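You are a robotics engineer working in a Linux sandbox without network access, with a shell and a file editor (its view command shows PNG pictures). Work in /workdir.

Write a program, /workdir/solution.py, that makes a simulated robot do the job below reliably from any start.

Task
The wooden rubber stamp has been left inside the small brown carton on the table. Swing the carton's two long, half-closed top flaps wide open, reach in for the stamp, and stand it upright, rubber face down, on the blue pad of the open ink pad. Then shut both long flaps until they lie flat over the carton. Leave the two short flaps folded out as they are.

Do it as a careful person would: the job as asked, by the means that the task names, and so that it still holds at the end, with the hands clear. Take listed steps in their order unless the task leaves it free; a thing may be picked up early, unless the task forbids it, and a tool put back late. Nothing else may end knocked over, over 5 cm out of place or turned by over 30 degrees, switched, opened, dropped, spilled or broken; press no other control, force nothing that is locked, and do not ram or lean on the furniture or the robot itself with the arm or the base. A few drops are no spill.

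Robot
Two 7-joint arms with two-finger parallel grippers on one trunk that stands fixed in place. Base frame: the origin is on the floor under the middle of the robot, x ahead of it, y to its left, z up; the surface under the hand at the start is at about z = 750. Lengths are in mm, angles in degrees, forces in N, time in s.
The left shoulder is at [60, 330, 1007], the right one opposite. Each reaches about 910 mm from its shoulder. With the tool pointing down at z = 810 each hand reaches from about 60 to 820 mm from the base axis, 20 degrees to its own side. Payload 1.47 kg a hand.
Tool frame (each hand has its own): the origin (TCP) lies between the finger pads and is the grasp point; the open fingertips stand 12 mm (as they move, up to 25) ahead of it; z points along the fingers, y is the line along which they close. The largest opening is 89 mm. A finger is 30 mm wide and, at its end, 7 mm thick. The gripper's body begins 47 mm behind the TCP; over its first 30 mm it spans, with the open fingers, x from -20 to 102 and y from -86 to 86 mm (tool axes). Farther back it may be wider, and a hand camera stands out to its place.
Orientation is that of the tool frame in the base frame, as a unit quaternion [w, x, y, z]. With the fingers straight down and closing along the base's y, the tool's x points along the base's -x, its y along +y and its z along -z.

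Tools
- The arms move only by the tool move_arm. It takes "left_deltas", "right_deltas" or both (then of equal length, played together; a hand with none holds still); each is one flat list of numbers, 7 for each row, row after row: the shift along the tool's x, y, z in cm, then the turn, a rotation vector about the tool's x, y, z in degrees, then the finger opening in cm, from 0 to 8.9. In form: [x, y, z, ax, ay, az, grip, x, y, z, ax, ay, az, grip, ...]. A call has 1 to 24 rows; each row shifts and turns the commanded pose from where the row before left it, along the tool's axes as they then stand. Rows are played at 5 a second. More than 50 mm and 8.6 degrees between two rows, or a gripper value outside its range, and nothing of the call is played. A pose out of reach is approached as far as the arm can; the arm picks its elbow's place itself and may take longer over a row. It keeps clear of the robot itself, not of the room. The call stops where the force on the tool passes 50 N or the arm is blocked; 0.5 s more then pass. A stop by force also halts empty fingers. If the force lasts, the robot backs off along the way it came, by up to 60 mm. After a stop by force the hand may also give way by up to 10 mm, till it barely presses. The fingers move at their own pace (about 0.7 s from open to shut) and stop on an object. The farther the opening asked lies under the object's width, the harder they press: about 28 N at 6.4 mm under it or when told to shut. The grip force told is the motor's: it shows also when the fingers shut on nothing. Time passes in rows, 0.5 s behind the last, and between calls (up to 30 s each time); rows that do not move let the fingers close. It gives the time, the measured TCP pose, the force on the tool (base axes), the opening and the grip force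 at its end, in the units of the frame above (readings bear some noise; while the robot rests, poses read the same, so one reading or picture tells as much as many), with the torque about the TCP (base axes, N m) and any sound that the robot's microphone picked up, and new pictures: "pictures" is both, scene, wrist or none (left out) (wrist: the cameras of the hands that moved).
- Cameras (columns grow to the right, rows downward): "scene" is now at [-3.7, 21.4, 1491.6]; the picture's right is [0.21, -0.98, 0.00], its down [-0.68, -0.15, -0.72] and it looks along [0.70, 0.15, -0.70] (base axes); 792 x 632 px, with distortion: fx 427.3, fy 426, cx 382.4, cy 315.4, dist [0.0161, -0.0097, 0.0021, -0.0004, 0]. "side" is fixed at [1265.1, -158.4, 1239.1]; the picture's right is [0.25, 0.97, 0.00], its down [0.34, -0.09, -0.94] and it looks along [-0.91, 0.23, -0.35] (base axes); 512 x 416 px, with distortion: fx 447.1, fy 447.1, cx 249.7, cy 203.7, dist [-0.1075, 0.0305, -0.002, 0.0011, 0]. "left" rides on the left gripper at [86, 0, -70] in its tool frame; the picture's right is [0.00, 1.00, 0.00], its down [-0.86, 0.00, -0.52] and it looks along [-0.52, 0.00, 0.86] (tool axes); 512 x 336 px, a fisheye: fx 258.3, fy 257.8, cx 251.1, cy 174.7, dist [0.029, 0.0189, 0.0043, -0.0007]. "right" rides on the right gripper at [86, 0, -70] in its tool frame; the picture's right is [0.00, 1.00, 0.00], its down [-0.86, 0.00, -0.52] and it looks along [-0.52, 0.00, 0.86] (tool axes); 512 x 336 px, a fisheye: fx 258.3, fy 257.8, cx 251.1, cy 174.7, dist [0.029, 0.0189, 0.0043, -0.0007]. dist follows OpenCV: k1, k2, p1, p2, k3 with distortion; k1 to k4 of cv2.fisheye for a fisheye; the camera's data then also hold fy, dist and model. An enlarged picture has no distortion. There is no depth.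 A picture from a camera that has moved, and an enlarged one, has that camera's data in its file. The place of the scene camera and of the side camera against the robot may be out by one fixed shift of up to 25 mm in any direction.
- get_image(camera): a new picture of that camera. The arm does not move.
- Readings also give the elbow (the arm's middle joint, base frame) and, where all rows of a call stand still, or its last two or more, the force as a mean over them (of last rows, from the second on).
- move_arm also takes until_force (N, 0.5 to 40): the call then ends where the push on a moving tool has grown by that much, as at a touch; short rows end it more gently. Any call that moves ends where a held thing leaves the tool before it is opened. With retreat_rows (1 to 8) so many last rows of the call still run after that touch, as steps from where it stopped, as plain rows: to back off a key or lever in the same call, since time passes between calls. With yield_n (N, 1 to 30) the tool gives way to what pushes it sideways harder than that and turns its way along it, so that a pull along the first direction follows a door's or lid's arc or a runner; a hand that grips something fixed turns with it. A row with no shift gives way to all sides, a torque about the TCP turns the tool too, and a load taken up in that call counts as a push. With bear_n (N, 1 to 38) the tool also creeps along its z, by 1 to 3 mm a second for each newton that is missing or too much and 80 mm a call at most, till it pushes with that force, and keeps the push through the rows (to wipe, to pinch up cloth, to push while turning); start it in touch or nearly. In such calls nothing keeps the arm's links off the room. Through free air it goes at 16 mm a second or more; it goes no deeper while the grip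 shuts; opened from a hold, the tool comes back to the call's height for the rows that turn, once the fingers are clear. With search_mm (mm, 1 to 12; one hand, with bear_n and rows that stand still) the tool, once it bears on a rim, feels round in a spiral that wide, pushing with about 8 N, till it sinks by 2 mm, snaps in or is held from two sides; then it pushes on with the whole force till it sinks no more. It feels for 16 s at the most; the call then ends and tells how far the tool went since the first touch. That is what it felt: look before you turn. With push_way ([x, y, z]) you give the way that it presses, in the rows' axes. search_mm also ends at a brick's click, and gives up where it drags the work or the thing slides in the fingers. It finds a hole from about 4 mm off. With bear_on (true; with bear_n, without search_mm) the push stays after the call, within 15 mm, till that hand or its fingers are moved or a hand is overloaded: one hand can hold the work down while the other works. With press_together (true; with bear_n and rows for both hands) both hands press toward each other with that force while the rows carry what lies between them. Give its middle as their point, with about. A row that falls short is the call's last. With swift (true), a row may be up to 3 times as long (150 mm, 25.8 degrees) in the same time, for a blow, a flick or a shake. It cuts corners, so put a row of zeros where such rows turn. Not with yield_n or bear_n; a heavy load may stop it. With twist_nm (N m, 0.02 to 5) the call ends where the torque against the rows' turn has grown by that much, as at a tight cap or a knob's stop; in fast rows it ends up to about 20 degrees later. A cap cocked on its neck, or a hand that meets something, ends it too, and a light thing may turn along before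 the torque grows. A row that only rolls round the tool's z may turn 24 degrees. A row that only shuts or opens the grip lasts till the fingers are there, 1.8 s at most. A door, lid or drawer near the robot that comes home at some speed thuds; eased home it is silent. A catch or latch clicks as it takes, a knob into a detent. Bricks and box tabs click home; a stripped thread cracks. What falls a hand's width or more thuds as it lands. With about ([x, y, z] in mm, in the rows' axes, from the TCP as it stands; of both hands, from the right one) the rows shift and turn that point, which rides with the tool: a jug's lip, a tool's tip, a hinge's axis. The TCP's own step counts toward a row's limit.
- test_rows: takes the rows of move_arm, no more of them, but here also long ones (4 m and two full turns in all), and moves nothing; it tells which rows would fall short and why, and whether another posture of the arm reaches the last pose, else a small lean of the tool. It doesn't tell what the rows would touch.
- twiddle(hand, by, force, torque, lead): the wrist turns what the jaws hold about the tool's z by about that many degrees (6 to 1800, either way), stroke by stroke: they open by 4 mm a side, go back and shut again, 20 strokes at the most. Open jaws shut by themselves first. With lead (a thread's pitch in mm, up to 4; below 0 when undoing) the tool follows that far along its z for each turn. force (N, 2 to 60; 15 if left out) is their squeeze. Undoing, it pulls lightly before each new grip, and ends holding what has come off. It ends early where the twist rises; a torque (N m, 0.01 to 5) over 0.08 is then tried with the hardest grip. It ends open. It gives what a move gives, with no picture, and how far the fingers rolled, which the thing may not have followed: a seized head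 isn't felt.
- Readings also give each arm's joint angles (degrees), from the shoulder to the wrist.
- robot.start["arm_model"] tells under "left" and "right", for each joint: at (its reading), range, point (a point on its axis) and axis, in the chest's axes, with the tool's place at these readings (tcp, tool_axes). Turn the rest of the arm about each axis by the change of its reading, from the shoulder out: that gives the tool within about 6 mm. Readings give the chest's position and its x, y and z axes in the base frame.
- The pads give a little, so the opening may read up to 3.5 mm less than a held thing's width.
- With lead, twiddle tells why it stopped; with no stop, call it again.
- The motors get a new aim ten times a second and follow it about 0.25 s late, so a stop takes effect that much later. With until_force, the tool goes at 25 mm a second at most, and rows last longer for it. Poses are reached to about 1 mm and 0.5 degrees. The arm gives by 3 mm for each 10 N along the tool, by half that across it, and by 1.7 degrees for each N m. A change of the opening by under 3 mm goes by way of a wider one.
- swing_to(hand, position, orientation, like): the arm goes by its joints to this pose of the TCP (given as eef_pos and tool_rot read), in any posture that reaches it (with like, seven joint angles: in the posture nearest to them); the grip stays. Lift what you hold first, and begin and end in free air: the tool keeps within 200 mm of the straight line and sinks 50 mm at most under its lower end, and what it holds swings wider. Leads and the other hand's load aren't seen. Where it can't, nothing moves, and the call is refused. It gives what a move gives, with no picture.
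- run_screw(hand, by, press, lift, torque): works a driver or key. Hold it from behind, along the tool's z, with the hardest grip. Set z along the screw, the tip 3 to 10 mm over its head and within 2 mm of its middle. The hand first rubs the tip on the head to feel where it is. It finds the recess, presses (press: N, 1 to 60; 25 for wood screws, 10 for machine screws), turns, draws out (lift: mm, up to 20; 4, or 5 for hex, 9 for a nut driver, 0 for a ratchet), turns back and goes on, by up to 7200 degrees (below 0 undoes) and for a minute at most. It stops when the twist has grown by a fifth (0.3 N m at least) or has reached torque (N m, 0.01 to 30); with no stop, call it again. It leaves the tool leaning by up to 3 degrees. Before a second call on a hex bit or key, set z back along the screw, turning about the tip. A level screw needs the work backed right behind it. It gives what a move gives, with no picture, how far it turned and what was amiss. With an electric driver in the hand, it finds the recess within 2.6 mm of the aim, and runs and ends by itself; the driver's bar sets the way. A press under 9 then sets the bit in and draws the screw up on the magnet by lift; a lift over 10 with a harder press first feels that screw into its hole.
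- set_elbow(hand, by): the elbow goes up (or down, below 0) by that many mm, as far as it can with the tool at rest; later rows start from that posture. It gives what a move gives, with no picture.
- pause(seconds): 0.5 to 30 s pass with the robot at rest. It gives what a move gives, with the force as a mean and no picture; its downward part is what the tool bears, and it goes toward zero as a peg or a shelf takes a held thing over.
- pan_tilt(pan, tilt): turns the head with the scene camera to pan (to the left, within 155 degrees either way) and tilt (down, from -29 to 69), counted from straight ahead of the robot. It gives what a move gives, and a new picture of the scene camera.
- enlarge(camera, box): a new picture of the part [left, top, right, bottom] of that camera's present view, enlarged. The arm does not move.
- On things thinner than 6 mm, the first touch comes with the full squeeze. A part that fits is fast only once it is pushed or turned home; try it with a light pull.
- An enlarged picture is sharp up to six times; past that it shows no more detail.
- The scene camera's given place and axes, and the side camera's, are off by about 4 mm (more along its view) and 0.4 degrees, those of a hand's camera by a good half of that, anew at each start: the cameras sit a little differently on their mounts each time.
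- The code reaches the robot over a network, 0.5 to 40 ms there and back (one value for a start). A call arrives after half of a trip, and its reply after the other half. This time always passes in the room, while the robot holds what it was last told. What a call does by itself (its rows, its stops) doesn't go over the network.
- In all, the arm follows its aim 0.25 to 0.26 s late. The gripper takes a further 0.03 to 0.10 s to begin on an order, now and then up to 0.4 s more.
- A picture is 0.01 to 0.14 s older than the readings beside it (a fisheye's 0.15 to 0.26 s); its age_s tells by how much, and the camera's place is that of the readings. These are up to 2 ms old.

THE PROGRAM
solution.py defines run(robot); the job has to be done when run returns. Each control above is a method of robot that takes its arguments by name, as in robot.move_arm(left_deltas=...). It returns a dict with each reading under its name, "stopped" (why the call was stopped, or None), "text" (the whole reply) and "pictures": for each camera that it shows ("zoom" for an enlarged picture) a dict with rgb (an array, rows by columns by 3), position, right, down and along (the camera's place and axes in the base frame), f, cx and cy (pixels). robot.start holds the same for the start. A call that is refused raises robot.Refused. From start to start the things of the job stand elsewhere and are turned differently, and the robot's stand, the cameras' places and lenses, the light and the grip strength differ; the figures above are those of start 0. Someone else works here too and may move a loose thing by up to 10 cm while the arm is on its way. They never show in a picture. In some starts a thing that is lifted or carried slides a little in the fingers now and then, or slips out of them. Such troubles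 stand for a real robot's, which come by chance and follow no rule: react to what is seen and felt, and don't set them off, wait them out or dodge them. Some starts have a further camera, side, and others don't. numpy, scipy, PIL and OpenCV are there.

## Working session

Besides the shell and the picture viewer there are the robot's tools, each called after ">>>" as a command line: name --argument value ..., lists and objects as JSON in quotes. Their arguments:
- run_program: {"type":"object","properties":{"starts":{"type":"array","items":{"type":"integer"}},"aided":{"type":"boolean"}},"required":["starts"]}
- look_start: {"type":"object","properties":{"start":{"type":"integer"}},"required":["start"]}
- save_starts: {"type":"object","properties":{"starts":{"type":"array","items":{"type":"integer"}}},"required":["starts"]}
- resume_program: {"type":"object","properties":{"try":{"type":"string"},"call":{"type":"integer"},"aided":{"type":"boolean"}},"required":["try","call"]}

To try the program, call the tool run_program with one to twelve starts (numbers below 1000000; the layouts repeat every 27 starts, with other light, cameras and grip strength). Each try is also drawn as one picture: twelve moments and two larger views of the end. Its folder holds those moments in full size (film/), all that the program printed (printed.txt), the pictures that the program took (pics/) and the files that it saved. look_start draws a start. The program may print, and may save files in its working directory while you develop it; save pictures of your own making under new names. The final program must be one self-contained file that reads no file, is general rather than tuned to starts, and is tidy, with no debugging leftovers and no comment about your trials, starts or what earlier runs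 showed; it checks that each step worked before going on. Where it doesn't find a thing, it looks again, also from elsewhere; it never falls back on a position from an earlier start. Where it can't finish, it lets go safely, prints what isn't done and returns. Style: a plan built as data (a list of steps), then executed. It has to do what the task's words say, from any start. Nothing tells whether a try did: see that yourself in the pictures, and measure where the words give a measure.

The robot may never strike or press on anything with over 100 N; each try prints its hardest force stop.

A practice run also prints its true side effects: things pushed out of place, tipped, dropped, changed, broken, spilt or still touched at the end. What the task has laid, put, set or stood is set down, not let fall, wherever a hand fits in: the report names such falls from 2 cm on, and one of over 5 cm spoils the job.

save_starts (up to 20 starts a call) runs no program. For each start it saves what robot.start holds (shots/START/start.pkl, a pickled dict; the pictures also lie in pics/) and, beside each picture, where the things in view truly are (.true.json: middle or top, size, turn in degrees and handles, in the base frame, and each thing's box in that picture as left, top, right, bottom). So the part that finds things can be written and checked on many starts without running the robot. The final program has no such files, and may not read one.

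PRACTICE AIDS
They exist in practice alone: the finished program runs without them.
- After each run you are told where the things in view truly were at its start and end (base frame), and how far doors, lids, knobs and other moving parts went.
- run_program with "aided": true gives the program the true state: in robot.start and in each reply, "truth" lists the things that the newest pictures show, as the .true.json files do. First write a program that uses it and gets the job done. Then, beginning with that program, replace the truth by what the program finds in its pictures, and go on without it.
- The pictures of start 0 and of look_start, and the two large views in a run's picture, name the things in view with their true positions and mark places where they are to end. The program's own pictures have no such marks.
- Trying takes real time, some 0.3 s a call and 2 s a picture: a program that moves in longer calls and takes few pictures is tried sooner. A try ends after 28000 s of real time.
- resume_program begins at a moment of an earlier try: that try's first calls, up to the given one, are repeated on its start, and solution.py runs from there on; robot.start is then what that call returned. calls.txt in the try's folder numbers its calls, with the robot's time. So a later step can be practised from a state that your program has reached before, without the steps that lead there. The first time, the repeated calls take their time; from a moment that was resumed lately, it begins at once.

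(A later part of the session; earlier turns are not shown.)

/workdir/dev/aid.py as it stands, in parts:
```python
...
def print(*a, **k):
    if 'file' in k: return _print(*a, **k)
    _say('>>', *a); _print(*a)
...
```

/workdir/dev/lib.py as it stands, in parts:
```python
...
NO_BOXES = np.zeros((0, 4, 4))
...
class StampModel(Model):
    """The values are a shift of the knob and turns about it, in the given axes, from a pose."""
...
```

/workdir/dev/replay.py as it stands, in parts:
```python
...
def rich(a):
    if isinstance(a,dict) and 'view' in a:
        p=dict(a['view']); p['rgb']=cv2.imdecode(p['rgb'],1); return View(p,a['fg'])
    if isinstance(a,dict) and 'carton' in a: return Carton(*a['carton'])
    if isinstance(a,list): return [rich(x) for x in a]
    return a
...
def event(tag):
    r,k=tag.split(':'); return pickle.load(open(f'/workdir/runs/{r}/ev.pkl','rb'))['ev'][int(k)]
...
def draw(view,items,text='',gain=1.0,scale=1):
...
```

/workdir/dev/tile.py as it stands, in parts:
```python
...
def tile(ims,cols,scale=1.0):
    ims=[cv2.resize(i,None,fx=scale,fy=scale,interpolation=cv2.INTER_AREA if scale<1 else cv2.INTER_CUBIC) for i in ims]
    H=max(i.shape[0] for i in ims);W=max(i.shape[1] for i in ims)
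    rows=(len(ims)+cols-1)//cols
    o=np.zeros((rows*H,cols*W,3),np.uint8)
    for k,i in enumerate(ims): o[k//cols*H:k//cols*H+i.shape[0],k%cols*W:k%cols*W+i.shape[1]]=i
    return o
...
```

```bash
cd /workdir; cat dev/src/4_robot.py; cat dev/src/5_steps.py
```

```text
# ---------------------------------------------------------------------------------------------
# The robot

MOST_ROWS = 24
EASY_JOINTS = (20, -40, -8, 138, -7, 50)
EASY_WRIST = np.array([370.0, 300.0, 1320.0])
LOOKING_DOWN = 31.0


def easy_pose(side, tool):
    """The tool so turned, with the wrist high in front of its shoulder."""
    return moved(tool, EASY_WRIST * (1, side, 1) + WRIST_BEHIND * tool[:3, 2] - place_of(tool))


class Arms:
    """Moves the hands to poses in the base frame and keeps their latest readings."""

    def __init__(self, robot):
        self.robot, self.readings = robot, robot.start
        self.openings = {side: WIDEST for side in HANDS}

    def pose(self, side):
        w, x, y, z = self.readings[f"{HANDS[side]}_tool_rot"]
        pose = shift(*self.readings[f"{HANDS[side]}_eef_pos"])
        pose[:3, :3] = Rotation.from_quat([x, y, z, w]).as_matrix()
        return pose

    def width(self, side):
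        return self.readings[f"{HANDS[side]}_gripper_width"]

    def boxes(self):
        """Both hands as they stand."""
        return np.concatenate([self.pose(side) @ hand_boxes(self.width(side)) for side in HANDS])

    def _rows(self, side, poses):
        rows = []
        for a, b in zip(poses, poses[1:]):
            offset, turn = difference(a, b)
            rows += [*offset @ a[:3, :3] / 10, *turn, self.openings[side] / 10]
        return {f"{HANDS[side]}_deltas": [float(value) for value in rows]}

    def reaches(self, side, path):
        """Whether the arm can follow the path from its present posture."""
        picks = np.unique(np.linspace(0, len(path) - 1, MOST_ROWS).round().astype(int))
        rows = self._rows(side, [self.pose(side), *np.array(path)[picks]])
        return "short" not in self.robot.test_rows(**rows)["text"]

    def follow(self, paths, stride=40.0, **options):
        """Moves each hand along its path, in step. Returns why they stopped early, or None."""
        paths = {side: subdivide([self.pose(side), *path, path[-1]], stride, min(7.0, stride / 2))
                 for side, path in paths.items()}
        shares = np.linspace(0, 1, max(map(len, paths.values())))
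        for first in range(0, len(shares), MOST_ROWS):
            rows, ends = {}, {}
            for side, path in paths.items():
                part = path[(shares[first:first + MOST_ROWS] * (len(path) - 1)).round().astype(int)]
                rows.update(self._rows(side, [self.pose(side), *part]))
                ends[side] = part[-1]
            self.readings = self.robot.move_arm(**rows, pictures="none", **options)
            trouble = self.readings["stopped"]
            if not trouble and any(differ(end, self.pose(side), 8, 3) for side, end in ends.items()):
                trouble = "the hand fell short of its aim"
            if trouble:
                return trouble
        return None

    def move(self, paths, stride=40.0, **options):
        trouble = self.follow(paths, stride, **options)
        if trouble:
            raise Snag(trouble)

    def grip(self, side, opening):
        """Opens or shuts the fingers where the hand stands."""
        if opening != self.openings[side]:
            self.openings[side] = opening
            self.follow({side: [self.pose(side)]})

    def twisted(self, side):
        """Whether the arm has wound itself far from its easy posture."""
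        joints = self.readings[f"{HANDS[side]}_joint angles"]
        return abs(joints[2]) > 60 or abs(joints[4]) > 90 or joints[5] < 0 or abs(joints[6]) > 120

    def swing(self, side, tool, roll=0.0):
        """Goes by the joints to a pose high over the table, in the easiest posture for it."""
        x, y, z, w = Rotation.from_matrix(tool[:3, :3]).as_quat().tolist()
        self.readings = self.robot.swing_to(hand=HANDS[side], position=place_of(tool).tolist(),
                                            orientation=[w, x, y, z], like=[*EASY_JOINTS, roll])
        if self.readings["stopped"]:
            raise Snag(self.readings["stopped"])

    def _crossing(self, side, target, room, parts):
        """The lowest path to the target that rises, passes over all in its way, and sinks."""
        start = self.pose(side)
        for level in np.arange(min(start[2, 3], target[2, 3]), RIM + 320, 15):
            ends = [moved(pose, max(0, level - pose[2, 3]) * UP) for pose in (start, target)]
            if room.clearance(subdivide(ends, 15, 8), parts).min() >= 18:
                return [*ends, target]
        raise Snag("there is no free way for the hand")

    def travel(self, side, target, room, load=NO_BOXES, then=()):
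        """Goes through free air to the target, in a posture that can also do the path 'then'."""
        parts = np.concatenate([hand_boxes(self.width(side)), load])
        for roll in (0.0, 140.0, -140.0, None):
            path = self._crossing(side, target, room, parts)
            if self.reaches(side, [*path, *then]):
                return self.move({side: path})
            if roll is None:
                raise Snag(f"the {HANDS[side]} arm can't reach there")
            self.follow({side: self._crossing(side, easy_pose(side, self.pose(side)), room, parts)})
            if self.pose(side)[2, 3] < RIM + 160:
                raise Snag(f"the {HANDS[side]} arm can't rise to change its posture")
            self.swing(side, easy_pose(side, target), roll)


class Cameras:
    """Takes pictures, and works out where a hand must be for its camera to see a place."""

    def __init__(self, robot, arms):
        self.robot, self.arms = robot, arms
        self.first = {name: View(picture, arms.boxes())
                      for name, picture in robot.start["pictures"].items()}
        self.mounts = {side: np.linalg.inv(arms.pose(side)) @ self.first[name].pose
                       for side, name in HANDS.items()}

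    def wide(self, name):
        return View(self.robot.get_image(camera=name)["pictures"][name], self.arms.boxes())

    def from_head(self, pan, tilt):
        return View(self.robot.pan_tilt(pan=pan, tilt=tilt)["pictures"]["scene"], self.arms.boxes())

    def close_up(self, side, points):
        """An enlarged picture of the part of a hand camera's view that holds the points."""
        lens = self.first[HANDS[side]]
        here = self.arms.pose(side) @ self.mounts[side]
        pixels = lens.project(carry(lens.pose @ np.linalg.inv(here), points.reshape(-1, 3)))
        low = pixels.min(0).clip(0, lens.size - 60)
        high = pixels.max(0).clip(low + 60, lens.size)
        reply = self.robot.enlarge(camera=HANDS[side], box=[int(v) for v in (*low, *high)])
        return View(reply["pictures"]["zoom"], self.arms.boxes())


# ---------------------------------------------------------------------------------------------
# What is known of the things, and how more is found out

WATCH_HEIGHT = 1200.0
LOOKOUTS = ((540, 300), (600, 160), (600, 480), (420, 160))


def has_moved(before, after, length, angle):
    """Whether two poses of a thing that looks the same turned by 180 degrees differ by that much."""
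    return all(differ(before, after @ spin("z", turn), length, angle) for turn in (0, 180))


class Job:
    """The places of carton, ink pad and stamp as last seen, and the means to see them anew."""

    def __init__(self, robot):
        self.arms = Arms(robot)
        self.cameras = Cameras(robot, self.arms)
        self.heights = HeightMap()
        self.overviews = list(self.cameras.first.values())
        self.carton = self.pad = self.stamp = None
        self.holder = self.held = self.last_place = None

    def room(self, side=None, flaps=True, stamp=True):
        """What a hand must keep off, with or without the long flaps and the resting stamp."""
        boxes = [NO_BOXES]
        if self.carton:
            boxes.append(self.carton.boxes if flaps else self.carton.frame @ CARTON_BODY)
        if self.pad is not None:
            boxes.append([self.pad @ PAD_CASE])
        if stamp and self.stamp is not None:
            boxes.append(self.stamp @ STAMP_BOXES)
        if side:
            boxes.append(self.arms.pose(-side) @ hand_boxes(self.arms.width(-side)))
        return Room(np.concatenate(boxes), self.heights)

    def load(self, side):
        return self.held @ STAMP_BOXES if side == self.holder else NO_BOXES

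    def aim_camera(self, side, eye, target):
        """Takes an empty hand, with its fingers open, to where its camera has this view."""
        tool = camera_at(np.array(eye, float), target) @ np.linalg.inv(self.cameras.mounts[side])
        if differ(self.arms.pose(side), tool, 25, 10):
            self.arms.travel(side, tool, self.room(side), self.load(side))
        if side != self.holder:
            self.arms.grip(side, WIDEST)
            if self.arms.twisted(side):
                self.arms.swing(side, tool)

    def watch(self, side, beyond=-np.inf):
        """Parks a hand high on its own side of the carton, at least so far out, facing it."""
        x = min(self.carton.x - 40, 590)
        y = side * min(max(side * self.carton.y + 175, beyond), 600)
        self.aim_camera(side, (x, y, WATCH_HEIGHT), (x, y - side * 60, RIM))

    def go(self, side, tool, then=(), alone=True):
        """Takes a hand through free air to a pose, once the other hand has made way."""
        farthest = max(-side * (pose @ shift(0, 0, back))[1, 3]
                       for pose in (tool, *then) for back in (0, -WRIST_BEHIND))
        if alone and -side * self.arms.pose(-side)[1, 3] < farthest + 190:
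            self.watch(-side, farthest + 290)
        self.arms.travel(side, tool, self.room(side), self.load(side), then)

    def close_ups(self, middle, half, margin):
        """Yields enlarged pictures of a patch and a margin round it, from two places in turn."""
        side = self.holder or (LEFT if middle[1] > self.pad_divide() else RIGHT)
        points = middle + lattice(*np.outer(half, (-1, 1)), 15).reshape(-1, 3)
        around = middle + CORNERS * (half[0] + margin, half[1] + margin, 30)
        shunned = []
        for _ in range(2):
            parts = np.concatenate([hand_boxes(WIDEST), self.load(side)])
            tool = plan_look(side, self.cameras.mounts[side], points, self.room(stamp=False),
                             parts, self.arms.pose(side), shunned)
            if tool is None:
                return
            self.go(side, tool)
            if side != self.holder:
                self.arms.grip(side, WIDEST)
            view = self.cameras.close_up(side, around).past(self.arms.pose(side) @ self.load(side))
            shunned.append(view.eye)
            yield view

    def pad_divide(self):
        """The y that parts the hands' fields; the hand on the pad's side gets the carton too."""
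        if self.pad is None:
            return 0.0
        return self.carton.y + (-1 if self.pad[1, 3] > self.carton.y else 1) * CARTON_WIDTH / 2

    def sweep(self):
        """Yields new wide pictures of the table, from one pair of lookouts after another."""
        for x, y in LOOKOUTS:
            for side in HANDS:
                self.aim_camera(side, (x, side * y, WATCH_HEIGHT), (x, side * y, TABLE))
            yield [self.cameras.wide(name) for name in HANDS.values()]
        yield [self.cameras.from_head(pan, 48) for pan in (-25, 25)]

    def see_carton(self, flaps=tuple(HANDS)):
        """Measures the carton from both sides, and searches the table if it isn't there."""
        sweep = self.sweep()
        while True:
            if self.carton:
                for side in HANDS:
                    self.watch(side)
                views = [self.cameras.wide(name) for name in HANDS.values()]
                carton = fit_carton(views, self.carton, flaps)
                if carton:
                    self.carton = carton
                    self.overviews += views
                    return
            views = next(sweep, None)
            if views is None:
                raise Snag("the carton isn't seen")
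            self.carton = spot_carton(views, self.carton or HALF_SHUT, 400) or self.carton

    def pad_in(self, view, pad):
        """The pad as a view shows it at about that pose, past carton and stamp, or None."""
        stamp = NO_BOXES if self.stamp is None else self.stamp @ STAMP_BOXES
        return fit_pad(view.past(np.concatenate([self.carton.boxes, stamp])), pad)

    def pad_stayed(self, view):
        pad = self.pad_in(view, self.pad)
        return pad is not None and not has_moved(self.pad, pad, 7, 8)

    def see_pad(self):
        """Measures the pad from close by: where it was, else wherever something like it shows."""
        def leads():
            yield self.pad
            for views in chain([self.overviews] if self.pad is None else [], self.sweep()):
                yield spot_pad([view.past(self.carton.boxes) for view in views], WORK_AREA)

        for lead in (lead for lead in leads() if lead is not None):
            for view in self.close_ups(place_of(lead), (40, 40), 120):
                pad = self.pad_in(view, lead)
                if pad is None or has_moved(lead, pad, 7, 8):
                    pad = spot_pad([view.past(self.carton.boxes)], square_round(lead[:2, 3], 130))
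                    pad = None if pad is None else self.pad_in(view, pad)
                if pad is not None:
                    self.pad = pad
                    return
        raise Snag("the ink pad isn't seen")

    def stamp_in(self, view, near, reach):
        """The resting stamp as a view shows it, or None."""
        grounds = [(self.pad, PAD_HALF + 5), (shift(0, 0, TABLE), np.array([np.inf, np.inf])),
                   *self.carton.grounds]
        return find_stamp(view, near, reach, grounds, self.carton.boxes)

    def see_stamp(self):
        """Measures the stamp from close by: where it was last, in the carton, else on the table."""
        def leads():
            if self.last_place is not None:
                yield self.last_place, 100
            yield np.array([self.carton.x, self.carton.y, TABLE + 30]), 125
            self.see_carton()
            visited = []
            for view in chain.from_iterable(self.sweep()):
                for blob in spot_blobs(view.past(self.carton.boxes), "brown", WORK_AREA,
                                       TABLE + 20, 45):
                    if all(np.linalg.norm(blob - other) > 45 for other in visited):
                        visited.append(blob)
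                        yield blob, 70

        self.stamp = None
        for lead, reach in leads():
            for view in self.close_ups(lead, (reach / 2, 30), reach / 2 + 20):
                self.stamp = self.stamp_in(view, lead, reach)
                if self.stamp is not None:
                    self.last_place = middle_of(self.stamp)
                    return view
        raise Snag("the stamp isn't seen")


# ---------------------------------------------------------------------------------------------
# The steps

WIDE_OPEN, OPEN_ENOUGH, FOLDED_IN, FLAT_ENOUGH = 167.0, 155.0, 72.0, 6.0
HALF_SHUT = Carton(600.0, 0.0, 0.0, 45.0, 45.0)


def survey(job):
    """Brings the arms into their working posture and finds the carton, the pad and the rest."""
    for side in HANDS:
        job.arms.swing(side, easy_pose(side, tool_turn(0, LOOKING_DOWN)))
    job.overviews += [job.cameras.wide(name) for name in HANDS.values()]
    job.carton = spot_carton(job.overviews, HALF_SHUT, 400)
    job.see_carton()
    job.see_pad()
    job.overviews.append(job.cameras.wide(HANDS[LEFT if job.pad[1, 3] > job.carton.y else RIGHT]))
    by_hand = [view for view in job.overviews if view.picture.get("model") == "fisheye"]
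    job.heights.carve(by_hand, job.carton, job.pad)


def swing_flaps(job, flaps, goal):
    """Pushes long flaps to the goal angle with shut fingers, one hand to a flap, all at once."""
    arms, pushes = job.arms, {}
    for flap in flaps:
        sides = HANDS if len(flaps) == 1 else [flap]
        push = plan_push(job.carton, flap, goal, job.room(flaps=False), sides)
        pushes[push.side] = push
    for side, push in pushes.items():
        arms.grip(side, 0)
        job.go(side, push.hover, then=[push.entry, *push.arc], alone=len(pushes) == 1)
    before = job.carton
    job.carton = fit_carton([job.cameras.wide(name) for name in HANDS.values()], before, ()) or before
    if has_moved(before.frame, job.carton.frame, 7, 3):
        raise Snag("the carton has moved")
    try:
        arms.move({side: [push.entry] for side, push in pushes.items()}, 15, until_force=4)
        if goal > 0:
            arms.follow({side: push.arc for side, push in pushes.items()}, 10, until_force=3)
        else:
            arms.move({push.side: push.arc[:-1]}, 10, until_force=3)
            arms.follow({push.side: [push.arc[-1], moved(push.arc[-1], -7 * UP)]}, 2, until_force=3.5)
        for flap in flaps:
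            job.carton = job.carton.with_angle(flap, goal)
    finally:
        arms.follow({side: [arms.pose(side) @ shift(0, 0, -70)] for side in pushes}, 25)


def flaps_between(job, least, most):
    """The long flaps that stand within these angles, the wider open one first."""
    flaps = sorted(HANDS, key=job.carton.angle, reverse=True)
    return [flap for flap in flaps if least <= job.carton.angle(flap) <= most]


def open_flap(job):
    swing_flaps(job, flaps_between(job, 0, OPEN_ENOUGH)[:1], WIDE_OPEN)


def shut_flap(job):
    """Folds open flaps in together, lest the empty carton tip; else presses one flap down."""
    folded_out = flaps_between(job, UPRIGHT, FLAP_LIMIT)
    if folded_out:
        swing_flaps(job, folded_out, FOLDED_IN)
    else:
        swing_flaps(job, flaps_between(job, FLAT_ENOUGH, UPRIGHT)[-1:], 0.0)


def holds_knob(job, side):
    return abs(job.arms.width(side) - (2 * KNOB_RADIUS - 2)) < 6


def has_slipped(job):
    """Whether the held stamp has left the fingers; if so, notes where to look for it."""
    side = job.holder
    if holds_knob(job, side) and "left the tool" not in str(job.arms.readings["stopped"]):
        return False
    job.holder, job.last_place = None, np.append(job.arms.pose(side)[:2, 3], TABLE + 20)
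    job.arms.grip(side, GRASP_OPENING)
    return True


def pick_stamp(job, route):
    """Takes the stamp by its knob, and makes sure on the way down that it is still there."""
    def look_again():
        view = job.cameras.close_up(side, middle_of(job.stamp) + 50 * CORNERS)
        stamp = job.stamp_in(view, knob_of(job.stamp), 20)
        if stamp is None or has_moved(job.stamp, stamp, 8, 12):
            raise Snag("the stamp has moved")
        return stamp

    arms = job.arms
    side, tool, way = route.take(job.stamp)
    job.go(side, way[-1], then=[*way[::-1], tool])
    arms.grip(side, GRASP_OPENING)
    look_again()
    try:
        arms.move({side: way[-2::-1]}, 20, until_force=6)
        stamp = look_again()
        tool = moved(tool, knob_of(stamp) - knob_of(job.stamp))
        arms.move({side: [tool @ shift(0, 0, -18), tool]}, 10, until_force=4)
        arms.grip(side, 0)
        if not holds_knob(job, side):
            arms.grip(side, GRASP_OPENING)
            raise Snag("the fingers missed the knob")
        job.holder, job.held, job.stamp = side, np.linalg.inv(arms.pose(side)) @ stamp, None
    finally:
        arms.follow({side: way}, 25)


def check_grip(job):
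    """Makes sure that the stamp is still in the hand, and measures how it sits there."""
    side = job.holder
    if has_slipped(job):
        raise Snag("the stamp has slipped out")
    tool = job.arms.pose(side)
    view = job.cameras.close_up(side, carry(tool @ job.held, CORNERS * (65, 65, 40) + 20 * UP))
    stamp = fit_held_stamp([view], tool @ job.held, tool)
    if stamp is not None:
        job.held = np.linalg.inv(tool) @ stamp
    return view.past(tool @ job.load(side))


def set_down(job, stamp, way):
    """Lowers the held stamp into this pose until it bears, lets go and draws the hand back."""
    arms, side = job.arms, job.holder
    tool = stamp @ np.linalg.inv(job.held)
    try:
        arms.move({side: [moved(tool, 20 * UP)]}, 15, until_force=3)
        if not arms.follow({side: [moved(tool, -13 * UP)]}, 3, until_force=2.5):
            raise Snag("the stamp met no ground")
        if has_slipped(job):
            raise Snag("the stamp has slipped out")
        arms.grip(side, GRASP_OPENING + 4)
        job.holder, job.stamp, job.last_place = None, stamp, middle_of(stamp)
    finally:
        arms.follow({side: way}, 20)


def move_stamp(job):
    """Takes the stamp to the pad, or to a free spot if it needs a new hold for that."""
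    def route():
        return Route(job.pad, job.heights.free_spot(job.carton, job.pad), job.room(stamp=False))

    if not job.holder:
        pick_stamp(job, route())
    side = job.holder
    check_grip(job)
    stamp, tool, way = route().put(side, job.held)
    job.go(side, way[-1], then=[*way[::-1], tool])
    job.arms.move({side: way[-2::-1]}, 20, until_force=5)
    held = job.held
    try:
        view = check_grip(job)
        if has_moved(held, job.held, 12, 10):
            raise Snag("the stamp has slid in the fingers")
        if within(job.pad, place_of(stamp)[None], PAD_HALF).all() and not job.pad_stayed(view):
            raise Snag("the ink pad has moved")
    except Snag:
        job.arms.follow({side: way}, 20)
        raise
    set_down(job, stamp, way)


def look_at_stamp(job):
    if job.holder and not has_slipped(job):
        job.see_pad()
        return
    view = job.see_stamp()
    outside = not within(job.carton.frame, place_of(job.stamp)[None], CARTON_HALF).all()
    if outside and not job.pad_stayed(view):
        job.see_pad()


def stamp_stands(job):
    """Whether the stamp stands upright with all of its rubber face on the blue pad."""
    return (job.stamp is not None and job.stamp[2, 2] > 0.98
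            and within(job.pad, carry(job.stamp @ STAMP_FACE, CORNERS), PAD_HALF - 4).all())


def let_go(job):
    """Lowers the held stamp until it bears, on a free spot if there is one, and leaves it there."""
    arms, side = job.arms, job.holder
    spot = job.heights.free_spot(job.carton, job.pad)
    if spot is not None:
        with suppress(Snag):
            aside = spot - middle_of(arms.pose(side) @ job.held)[:2]
            job.go(side, moved(arms.pose(side), (*aside, 0)))
    above = arms.pose(side)
    arms.follow({side: [moved(above, (TABLE - above[2, 3]) * UP)]}, 10, until_force=3)
    arms.grip(side, GRASP_OPENING)
    job.holder = None
    arms.move({side: [above]}, 20)


def hands_clear(job):
    return all(job.arms.pose(side)[2, 3] > RIM + 150 for side in HANDS)


def raise_hands(job):
    for side in HANDS:
        hand = job.arms.pose(side)
        job.arms.move({side: [moved(hand, max(0, RIM + 170 - hand[2, 3]) * UP)]})


@dataclass(frozen=True)
class Step:
    """A goal: look, and while the goal isn't met, act and look again."""
    goal: str
    met: Callable
    act: Callable
    look: Callable = None
    attempts: int = 8


PLAN = [
    Step("find the carton and the ink pad", lambda job: job.heights.bare.any(), survey),
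    Step("swing both long flaps wide open", lambda job: not flaps_between(job, 0, OPEN_ENOUGH),
         open_flap, Job.see_carton),
    Step("stand the stamp on the ink pad", stamp_stands, move_stamp, look_at_stamp, attempts=14),
    Step("shut both long flaps", lambda job: not flaps_between(job, FLAT_ENOUGH, FLAP_LIMIT),
         shut_flap, Job.see_carton),
    Step("leave the stamp standing on the ink pad", stamp_stands, move_stamp, look_at_stamp),
]
WIND_UP = [
    Step("let go of the stamp", lambda job: not job.holder, let_go),
    Step("take the hands clear", hands_clear, raise_hands),
]


def carry_out(step, job, setbacks):
    """Works at a step until its goal is met, and tells whether it is."""
    for attempt in range(step.attempts + 1):
        try:
            if step.look:
                step.look(job)
            if step.met(job):
                return True
            if attempt < step.attempts:
                step.act(job)
        except setbacks as setback:
            print(f"{step.goal}: {setback}")
    return False


def run(robot):
    succeeds = partial(carry_out, job=Job(robot), setbacks=(Snag, robot.Refused))
    undone = list(dropwhile(succeeds, PLAN))
    undone += [step for step in WIND_UP if not succeeds(step)]
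    print(f"Not done: {'; '.join(step.goal for step in undone)}." if undone else "Done.")
```

```bash
cd /workdir; cat dev/aid.py dev/inject.py dev/replay.py dev/build.py dev/ed.py
```

```text
# ---- development aid (never part of the final program)
import pickle, time, traceback
np.set_printoptions(precision=1, suppress=True, linewidth=250)
_LOG = open('log.txt', 'w'); _EV = []; _T = {}; _S = {'n': 0, 'clock': 0, 'moves': []}
def _say(*a): print(*a, file=_LOG, flush=True)
def _note(d):
    for t in d.get('truth') or []:
        _T[t['name'] + ('T' if 'top' in t else '')] = dict(t, n=_S['n'])
    if 'clock' in d: _S['clock'] = d['clock']
    if 'left_eef_pos' in d: _S['last'] = d
def _tcarton():
    if 'small carton back flap' not in _T or 'small carton front flap' not in _T: return None
    b, f = _T['small carton back flap'], _T['small carton front flap']
    k = b if b['n'] >= f['n'] else f; s = 1 if k is b else -1
    ax = np.array(k['axis']); yaw = wrap(heading_of(ax), 180)
    c = np.array(k['pivot']) - s * 90 * spin('z', yaw)[:3, 1]
    return Carton(c[0], c[1], yaw, b['now'], f['now'])
def _tpad():
    if 'ink padT' not in _T: return None
    return shift(*_T['ink padT']['top']) @ spin('z', _T['ink padT']['yaw'])
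def _tstamp():
    t = _T.get('rubber stamp')
    if not t: return None
    k = np.array(t['handles'][0]); z = unit(k - np.array(t['centre']))
    if t.get('tilt', 0) < 1: z = UP
    x = spin('z', t['yaw'])[:3, 0]; x = unit(x - (x @ z) * z)
    p = shift(*(k - KNOB_HEIGHT * z)); p[:3, :3] = np.column_stack([x, np.cross(z, x), z]); return p
def _desc(t):
    a = t[:3, 2]; return '%s h%d t%d' % (t[:3, 3].round().astype(int), heading_of(t[:3, 0] + a), np.degrees(np.arccos(-a[2].clip(-1, 1))))
class _Proxy:
    def __init__(s, r): s._r = r; s.start = r.start; s.Refused = r.Refused; _note(r.start)
    def __getattr__(s, name):
        def call(**kw):
            before = {k: v for k, v in _T.items()}
            try: d = getattr(s._r, name)(**kw)
            except s._r.Refused as e: _say('  REFUSED', name, e); raise
            _S['n'] += 1; _note(d)
            if name == 'test_rows':
                if 'short' in d['text']: _say('  test:', d['text'][:200])
            elif 'left_eef_pos' in d:
                h = kw.get('hand') or ('left' if 'left_deltas' in kw else 'right')
                w, x, y, z = d[h + '_tool_rot']; p = shift(*d[h + '_eef_pos']); p[:3, :3] = Rotation.from_quat([x, y, z, w]).as_matrix()
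                extra = ''
                st = _T.get('rubber stamp')
                if st and st['n'] == _S['n'] and np.linalg.norm(np.array(st['handles'][0]) - p[:3, 3]) < 30:
                    l = np.linalg.inv(p) @ _tstamp(); extra = ' knob%s ax%s tilt %s' % (knob_of(l), (l[:3, 2] * 100).round(), st.get('tilt'))
                snd = [l for l in d['text'].splitlines() if 'sound' in l or 'heard' in l]
                _say(' ', _S['n'], '%.0fs' % d['clock'], name[:5], h[0], _desc(p), 'w%.1f' % d[h + '_gripper_width'], 'F%.1f' % np.linalg.norm(d[h + '_ft_force']),
                     'J', np.round(d[h + '_joint angles']).astype(int), 'e%d' % d[h + '_elbow'][2], (d['stopped'] or '')[:90] + extra, *snd)
            for k in ('rubber stamp', 'ink padT', 'small carton back flap'):
                key = {'rubber stamp': 'centre', 'ink padT': 'top'}.get(k, 'pivot')
                if k in before and np.linalg.norm(np.subtract(before[k][key], _T[k][key])) > 4 and not (k == 'rubber stamp' and _S.get('job') and _S['job'].holder):
                    _say('  MOVED', k, before[k][key], _T[k][key], _T[k].get('yaw'), _T[k].get('tilt'), 'since', before[k]['n'])
            return d
        return call
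def _plain(a):
    if isinstance(a, View):
        pic = dict(a.picture); pic['rgb'] = cv2.imencode('.png', pic['rgb'])[1]
        return {'view': pic, 'fg': a.foreground}
    if isinstance(a, Carton): return {'carton': a.values}
    if isinstance(a, (list, tuple)): return [_plain(x) for x in a]
    return a
def _perr(r, t):
    if r is None or t is None: return 'None' if r is None else 'no truth'
    o = min((difference(t, r @ spin('z', a)) for a in (0, 180)), key=lambda e: np.linalg.norm(e[1]))
    return '%s %s' % o
def _wrap(name, truth):
    real = globals()[name]
    def f(*a):
        t0 = time.process_time(); r = real(*a); t = truth(); dt = time.process_time() - t0
        _EV.append({'fn': name, 'n': _S['n'], 'args': _plain(a), 'result': _plain(r), 'truth': _plain(t), 'raw': dict(_T)})
        if name == 'fit_carton': err = (r and t and r.values - t.values, t and t.values) if t else r and r.values
        else: err = _perr(r, t) if t is not None else (None if r is None else _desc(r))
        _say(' ', name, len(_EV) - 1, 'err', err, '%.1fs' % dt)
        if MODE == 'aid' and t is not None:
            if name == 'find_stamp' and np.abs(knob_of(t)[:2] - a[1][:2]).max() > a[2] + 10: return None
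            return t
        return r
    globals()[name] = f
_wrap('fit_carton', _tcarton); _wrap('fit_pad', _tpad); _wrap('find_stamp', _tstamp); _wrap('fit_held_stamp', _tstamp)
_print = print
def print(*a, **k):
    if 'file' in k: return _print(*a, **k)
    _say('>>', *a); _print(*a)
_carry_out, _run = carry_out, run
def carry_out(step, job, **a):
    _S['job'] = job; _say('==', step.goal); return _carry_out(step, job, **a)
def run(robot):
    try: _run(_Proxy(robot))
    except Exception:
        _say(traceback.format_exc()); _print(traceback.format_exc()[-600:])
    finally:
        job = _S.get('job')
        pickle.dump({'ev': _EV, 'tops': job and job.heights.tops, 'bare': job and job.heights.bare}, open('ev.pkl', 'wb'))
        c = _tcarton(); _say('END', _S['clock'], c and c.values, _T.get('rubber stamp'), _T.get('ink padT'), 'cpu %.0f' % time.process_time())
# ---- fault injection (dev only): FAULTS maps a start number to a list of faults
import os, re
_START = int(re.findall(r'start(\d+)', os.getcwd())[-1]) if re.search(r'start\d+', os.getcwd()) else None
_F = {}
_init = Job.__init__
def _job_init(self, robot):
    _init(self, robot)
    key = int(round(sum(robot.start['left_eef_pos']) * 10 + sum(robot.start['right_eef_pos']) * 10))
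    _F.update(FAULTS.get(_START) or FAULTS.get(key) or {}); _say('FAULTS', _START, key, _F)
Job.__init__ = _job_init
_travel = Arms.travel
def _drop(self, side, turn):
    if turn: self.follow({side: [self.pose(side) @ spin('y', turn)]})
    self.grip(side, 60); self.grip(side, 0); _say('INJECT drop at', _desc(self.pose(side)))
    raise Snag('injected drop')
def travel(self, side, target, room, load=NO_BOXES, then=()):
    if len(load) and _F.get('drop'):
        share, turn = _F['drop'].pop(0)
        path = self._crossing(side, target, room, np.concatenate([hand_boxes(31), load]))
        poses = subdivide(path[:2], 10, 4)
        self.follow({side: [path[0], poses[int(share * (len(poses) - 1))]]})
        _drop(self, side, turn)
    return _travel(self, side, target, room, load, then)
Arms.travel = travel
_survey, _pick, _swing = survey, pick_stamp, swing_flaps
def pick_stamp(job, route):
    if _F.get('stamp'):
        job.stamp = moved(job.stamp, _F.pop('stamp')); job.last_place = middle_of(job.stamp); _say('INJECT stamp')
    if _F.get('pad'):
        dx, dy, a = _F.pop('pad'); job.pad = moved(job.pad, (dx, dy, 0)) @ spin('z', a); _say('INJECT pad')
    _pick(job, route)
def swing_flaps(job, flaps, goal):
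    if _F.get('carton') and _F['carton'][0] == goal:
        _, dx, dy, a = _F.pop('carton'); c = job.carton; job.carton = replace(c, x=c.x + dx, y=c.y + dy, yaw=c.yaw + a); _say('INJECT carton')
    _swing(job, flaps, goal)
import sys,pickle,glob,time
sys.path.insert(0,'/workdir/dev')
import lib
from lib import *
from tile import tile
np.set_printoptions(precision=1,suppress=True,linewidth=200)
def rich(a):
    if isinstance(a,dict) and 'view' in a:
        p=dict(a['view']); p['rgb']=cv2.imdecode(p['rgb'],1); return View(p,a['fg'])
    if isinstance(a,dict) and 'carton' in a: return Carton(*a['carton'])
    if isinstance(a,list): return [rich(x) for x in a]
    return a
def events(fn,pattern='*'):
    for f in sorted(glob.glob(f'/workdir/runs/{pattern}/ev.pkl')):
        for k,e in enumerate(pickle.load(open(f,'rb'))['ev']):
            if e['fn']==fn: yield f.split('/')[-2]+':%d'%k,e
def event(tag):
    r,k=tag.split(':'); return pickle.load(open(f'/workdir/runs/{r}/ev.pkl','rb'))['ev'][int(k)]
def perr(r,t):
    return min((difference(t,r@spin('z',a)) for a in (0,180)),key=lambda e:np.linalg.norm(e[1]))
def draw(view,items,text='',gain=1.0,scale=1):
    im=(view.picture['rgb'][...,::-1]*gain).clip(0,255).astype(np.uint8).copy()
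    im[view.unhidden==0]=(im[view.unhidden==0]*0.7+(60,0,0)).astype(np.uint8)
    im=cv2.resize(im,None,fx=scale,fy=scale,interpolation=cv2.INTER_CUBIC)
    for model,values,col,screens in items:
        p=view.project(model.strokes(values,view.eye))[::2][model.visible(view,values,screens)]
        for u in (p+.5)*scale-.5: cv2.circle(im,tuple(int(x) for x in u.round()),1,col,-1)
    cv2.putText(im,text,(4,14),0,.5,(0,255,255),1); return im
"""python3 dev/build.py [aid|log|lib] ['{faults}'] : writes solution.py (with the dev aid appended if asked) and dev/lib.py"""
import sys,glob,pickle,os
src=''.join(open(f).read() for f in sorted(glob.glob('/workdir/dev/src/[0-9]_*.py')))
open('/workdir/dev/lib.py','w').write(src)
if len(sys.argv)>1 and sys.argv[1]!='lib':
    src+='\n\nMODE=%r\n'%sys.argv[1]+open('/workdir/dev/aid.py').read()
if len(sys.argv)>2:
    faults=eval(sys.argv[2])
    for s in list(faults):
        p=f'/workdir/shots/{s}/start.pkl'
        if os.path.exists(p):
            st=pickle.load(open(p,'rb')); faults[int(round(sum(st['left_eef_pos'])*10+sum(st['right_eef_pos'])*10))]=faults[s]
    src+='\nFAULTS=%r\n'%faults+open('/workdir/dev/inject.py').read()
if len(sys.argv)<2 or sys.argv[1]!='lib':
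    open('/workdir/solution.py','w').write(src)
print(len(src.splitlines()),'lines')
def edit(p,pairs):
    p='/workdir/dev/src/'+p if '/' not in p else p
    s=open(p).read()
    for a,b in pairs:
        if isinstance(a,tuple):
            i=s.index(a[0]); j=s.index(a[1],i) if a[1] else len(s)
            s=s[:i]+b+s[j:]
        else:
            assert s.count(a)==1,(s.count(a),a)
            s=s.replace(a,b)
    open(p,'w').write(s)
```

```bash
cd /workdir; python3 dev/build.py; for s in 0 1 2; do echo "#### $s"; grep -n -E "INJECT|find_stamp|>>|MOVED|END" runs/016_start$s/log.txt | cut -c1-260 | head -24; done
```

```text
1552 lines
#### 0
40:  find_stamp 7 err [-0.1 -1.3  0. ] [ 0.   0.  -0.3] 2.6s
43:  find_stamp 8 err [ 1.  -0.3  0. ] [0.  0.  0.2] 1.2s
45:  find_stamp 9 err [1.2 0.8 0. ] [ 0.   0.  -1.1] 0.9s
54:INJECT drop at [648 -81 996] h-1 t54
55:>> stand the stamp on the ink pad: injected drop
59:  find_stamp 11 err [ 2.9 -0.8 -1.6] [-1.7 -1.5 -0. ] 1.7s
60:>> stand the stamp on the ink pad: no hand has room to take the stamp to the pad
62:  find_stamp 12 err [ 2.6 -1.5 -1.6] [-1.7 -2.7 -0. ] 2.1s
63:>> stand the stamp on the ink pad: no hand has room to take the stamp to the pad
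65:  find_stamp 13 err [ 1.8  0.1 -1.6] [-1.7 -0.9 -0. ] 2.0s
66:>> stand the stamp on the ink pad: no hand has room to take the stamp to the pad
68:  find_stamp 14 err [ 1.7 -0.2 -1.6] [-1.7  0.5  0. ] 2.2s
69:>> stand the stamp on the ink pad: no hand has room to take the stamp to the pad
71:  find_stamp 15 err [ 1.8  0.6 -1.6] [-1.7 -0.4 -0. ] 2.0s
72:>> stand the stamp on the ink pad: no hand has room to take the stamp to the pad
74:  find_stamp 16 err [ 1.8 -0.  -1.6] [-1.7 -0.7 -0. ] 2.1s
75:>> stand the stamp on the ink pad: no hand has room to take the stamp to the pad
77:  find_stamp 17 err [ 0.9  0.2 -1.6] [-1.7  0.2  0. ] 2.2s
78:>> stand the stamp on the ink pad: no hand has room to take the stamp to the pad
80:  find_stamp 18 err [ 1.5  0.4 -1.6] [-1.7 -0.6 -0. ] 1.7s
81:>> stand the stamp on the ink pad: no hand has room to take the stamp to the pad
83:  find_stamp 19 err [ 1.7  0.1 -1.6] [-1.7 -0.4 -0. ] 1.9s
84:>> stand the stamp on the ink pad: no hand has room to take the stamp to the pad
86:  find_stamp 20 err [ 2.  -0.6 -1.6] [-1.7 -0.2 -0. ] 1.9s
#### 1
40:  find_stamp 7 err [-0.5  0.4  0. ] [0.  0.  0.4] 2.6s
43:  find_stamp 8 err [-0.1 -0.2  0. ] [0.  0.  0.6] 1.0s
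45:  find_stamp 9 err [ 0.2 -1.   0. ] [ 0.   0.  -0.5] 0.8s
53:INJECT drop at [626  63 994] h-9 t30
54:>> stand the stamp on the ink pad: injected drop
58:  find_stamp 11 err [101.8 -58.5 -96.8] [  35.6 -116.3   24.4] 2.8s
60:>> stand the stamp on the ink pad: no hand has room to take the stamp to the pad
62:  find_stamp 13 err [   7.2   -0.2 -132.6] [  7.3  -5.5 -73.7] 2.5s
66:>> stand the stamp on the ink pad: no hand has room to take the stamp to the pad
68:  find_stamp 16 err [ 66.5  -1.2 -96.8] [ -61.7 -102.3  -51.3] 2.7s
70:>> stand the stamp on the ink pad: no hand has room to take the stamp to the pad
72:  find_stamp 18 err [79.6 21.2  5.4] [-1.   6.4 14.9] 2.6s
78:  find_stamp 21 err [ 41.2 -23.5 -92.8] [ -64.6 -100.6  -53.5] 1.4s
79:>> stand the stamp on the ink pad: the stamp has moved
82:  find_stamp 22 err [0.5 5.7 1.4] [-1.9  6.2 -3. ] 2.9s
86:  find_stamp 24 err [ 31.   -0.5 -92.8] [ 66.6  91.8 -35.7] 1.4s
87:>> stand the stamp on the ink pad: the stamp has moved
90:  find_stamp 25 err [0.  6.  1.5] [-1.8  6.2  0.2] 2.1s
94:  find_stamp 27 err [ 36.9   0.4 -92.8] [ 64.1  92.8 -34.2] 1.3s
95:>> stand the stamp on the ink pad: the stamp has moved
98:  find_stamp 28 err [-0.2  5.5  1.4] [-1.8  6.2  0.4] 2.3s
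102:  find_stamp 30 err [ 30.4   0.2 -96.8] [ 65.3  92.3 -34.9] 1.6s
103:>> stand the stamp on the ink pad: the stamp has moved
106:  find_stamp 31 err [0.1 5.7 1.4] [-1.8  6.2  0.5] 2.3s
#### 2
40:  find_stamp 7 err [ 2.1 -1.6  0. ] [ 0.   0.  -0.4] 2.8s
43:  find_stamp 8 err [ 2.5 -0.7  0. ] [ 0.   0.  -0.4] 1.1s
45:  find_stamp 9 err [ 2.4 -0.6  0. ] [ 0.   0.  -0.3] 0.9s
54:INJECT drop at [530 163 997] h-18 t4
55:>> stand the stamp on the ink pad: injected drop
59:  find_stamp 11 err [ 2.3 -1.8 -1.6] [ 1.7  0.1 -0. ] 2.1s
61:>> stand the stamp on the ink pad: no hand has room to take the stamp to the pad
63:  find_stamp 13 err [ 1.8 -2.1 -1.6] [ 1.7  1.3 -0. ] 2.2s
65:>> stand the stamp on the ink pad: no hand has room to take the stamp to the pad
67:  find_stamp 15 err [ 2.1 -1.8 -1.6] [ 1.7  1.8 -0. ] 2.4s
69:>> stand the stamp on the ink pad: no hand has room to take the stamp to the pad
71:  find_stamp 17 err [ 2.  -1.3 -1.6] [ 1.7  1.1 -0. ] 2.0s
73:>> stand the stamp on the ink pad: no hand has room to take the stamp to the pad
75:  find_stamp 19 err [ 1.9 -1.8 -1.6] [ 1.7  1.1 -0. ] 2.2s
77:>> stand the stamp on the ink pad: no hand has room to take the stamp to the pad
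79:  find_stamp 21 err [ 1.8 -2.2 -1.6] [ 1.7  1.1 -0. ] 2.4s
81:>> stand the stamp on the ink pad: no hand has room to take the stamp to the pad
83:  find_stamp 23 err [ 1.9 -1.3 -1.6] [ 1.7  1.9 -0. ] 2.2s
85:>> stand the stamp on the ink pad: no hand has room to take the stamp to the pad
87:  find_stamp 25 err [ 1.7 -1.8 -1.6] [ 1.7  1.5 -0. ] 2.2s
89:>> stand the stamp on the ink pad: no hand has room to take the stamp to the pad
91:  find_stamp 27 err [ 1.6 -1.9 -1.6] [ 1.7  1.3 -0. ] 2.3s
93:>> stand the stamp on the ink pad: no hand has room to take the stamp to the pad
95:  find_stamp 29 err [ 1.5 -1.9 -1.6] [ 1.7  1.  -0. ] 2.2s
```

```bash
cd /workdir; for s in 0 1 2; do grep END runs/016_start$s/log.txt | cut -c1-900; done; cat > dev/t_lie.py <<'E'
from replay import *
ims=[]
for tag in ['016_start0:11','016_start2:11','016_start1:11','016_start1:13','016_start1:22','016_start1:24']:
    e=event(tag); a=rich(e['args']); v=a[0]
    items=[(StampModel(e['truth']),np.zeros(6),(0,255,0),NO_BOXES)]
    if e['result'] is not None: items.append((StampModel(e['result']),np.zeros(6),(0,0,255),NO_BOXES))
    im=draw(v,items,tag); ims.append(cv2.resize(im,(600,int(600*im.shape[0]/im.shape[1]))))
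    print(tag,e['truth'],a[1],a[2])
cv2.imwrite('/workdir/dev/t.png',tile(ims,3))
E
cat dev/tile.py; cd dev; python3 t_lie.py
```

```text
END 195.7 [650.  -90.    0.  165.5 167.3] {'name': 'rubber stamp', 'centre': [595.0, -90.0, 770.0], 'size': [62.0, 32.0, 72.0], 'yaw': -74.0, 'tilt': 89, 'foot_top_z': [753.0, 786.0], 'handles': [[576.0, -96.0, 770.0]], 'n': 119} {'name': 'ink pad', 'top': [663.0, 356.0, 764.0], 'size': [96.0, 58.0], 'yaw': 11.0, 'n': 119} cpu 79
END 270.4 [600.  -40.    0.  170.  166.5] {'name': 'rubber stamp', 'centre': [629.0, 55.0, 918.0], 'size': [62.0, 32.0, 72.0], 'yaw': -105.0, 'tilt': 9, 'foot_top_z': [877.0, 959.0], 'handles': [[629.0, 52.0, 938.0]], 'n': 172} {'name': 'ink pad', 'top': [680.0, 250.0, 764.0], 'size': [96.0, 58.0], 'yaw': -118.0, 'n': 172} cpu 103
END 205.7 [600.  -90.    0.  166.9 166.1] {'name': 'rubber stamp', 'centre': [602.0, 89.0, 766.0], 'size': [62.0, 32.0, 72.0], 'yaw': -130.0, 'tilt': 89, 'foot_top_z': [749.0, 782.0], 'handles': [[617.0, 77.0, 766.0]], 'n': 119} {'name': 'ink pad', 'top': [511.0, 248.0, 764.0], 'size': [96.0, 58.0], 'yaw': -117.0, 'n': 119} cpu 92
import sys,cv2,numpy as np
def tile(ims,cols,scale=1.0):
    ims=[cv2.resize(i,None,fx=scale,fy=scale,interpolation=cv2.INTER_AREA if scale<1 else cv2.INTER_CUBIC) for i in ims]
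    H=max(i.shape[0] for i in ims);W=max(i.shape[1] for i in ims)
    rows=(len(ims)+cols-1)//cols
    o=np.zeros((rows*H,cols*W,3),np.uint8)
    for k,i in enumerate(ims): o[k//cols*H:k//cols*H+i.shape[0],k%cols*W:k%cols*W+i.shape[1]]=i
    return o
if __name__=='__main__':
    out,cols,scale=sys.argv[1],int(sys.argv[2]),float(sys.argv[3])
    ims=[]
    for f in sys.argv[4:]:
        i=cv2.imread(f); cv2.putText(i,f.split('/')[-1][:-4],(4,14),0,.5,(0,255,255),1); ims.append(i)
    cv2.imwrite(out,tile(ims,cols,scale))
016_start0:11 [[  0.3   0.   -1.  629.4]
 [ -1.    0.   -0.3 -79.1]
 [  0.    1.    0.  770. ]
 [  0.    0.    0.    1. ]] [648.4 -81.1 770. ] 100
016_start2:11 [[ -0.6   0.    0.8 573.3]
 [ -0.8  -0.   -0.6 112. ]
 [  0.   -1.    0.  766. ]
 [  0.    0.    0.    1. ]] [530.4 163.  770. ] 100
016_start1:11 [[ -0.3   1.    0.  629. ]
 [ -0.9  -0.3  -0.1  60.3]
 [ -0.1  -0.    1.  882.6]
 [  0.    0.    0.    1. ]] [626.   63.3 770. ] 100
016_start1:13 [[ -0.3   1.    0.  629. ]
 [ -0.9  -0.3  -0.1  60.3]
 [ -0.1  -0.    1.  882.6]
 [  0.    0.    0.    1. ]] [721.4  28.  774.6] 100
016_start1:22 [[ -0.3   1.    0.  629. ]
 [ -1.   -0.3  -0.1  60.3]
 [ -0.1  -0.    1.  882.6]
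 [  0.    0.    0.    1. ]] [708.7  73.8 917. ] 100
016_start1:24 [[ -0.3   1.    0.  629. ]
 [ -1.   -0.3  -0.1  60.3]
 [ -0.1  -0.    1.  882.6]
 [  0.    0.    0.    1. ]] [629.6  51.6 938.1] 20
```

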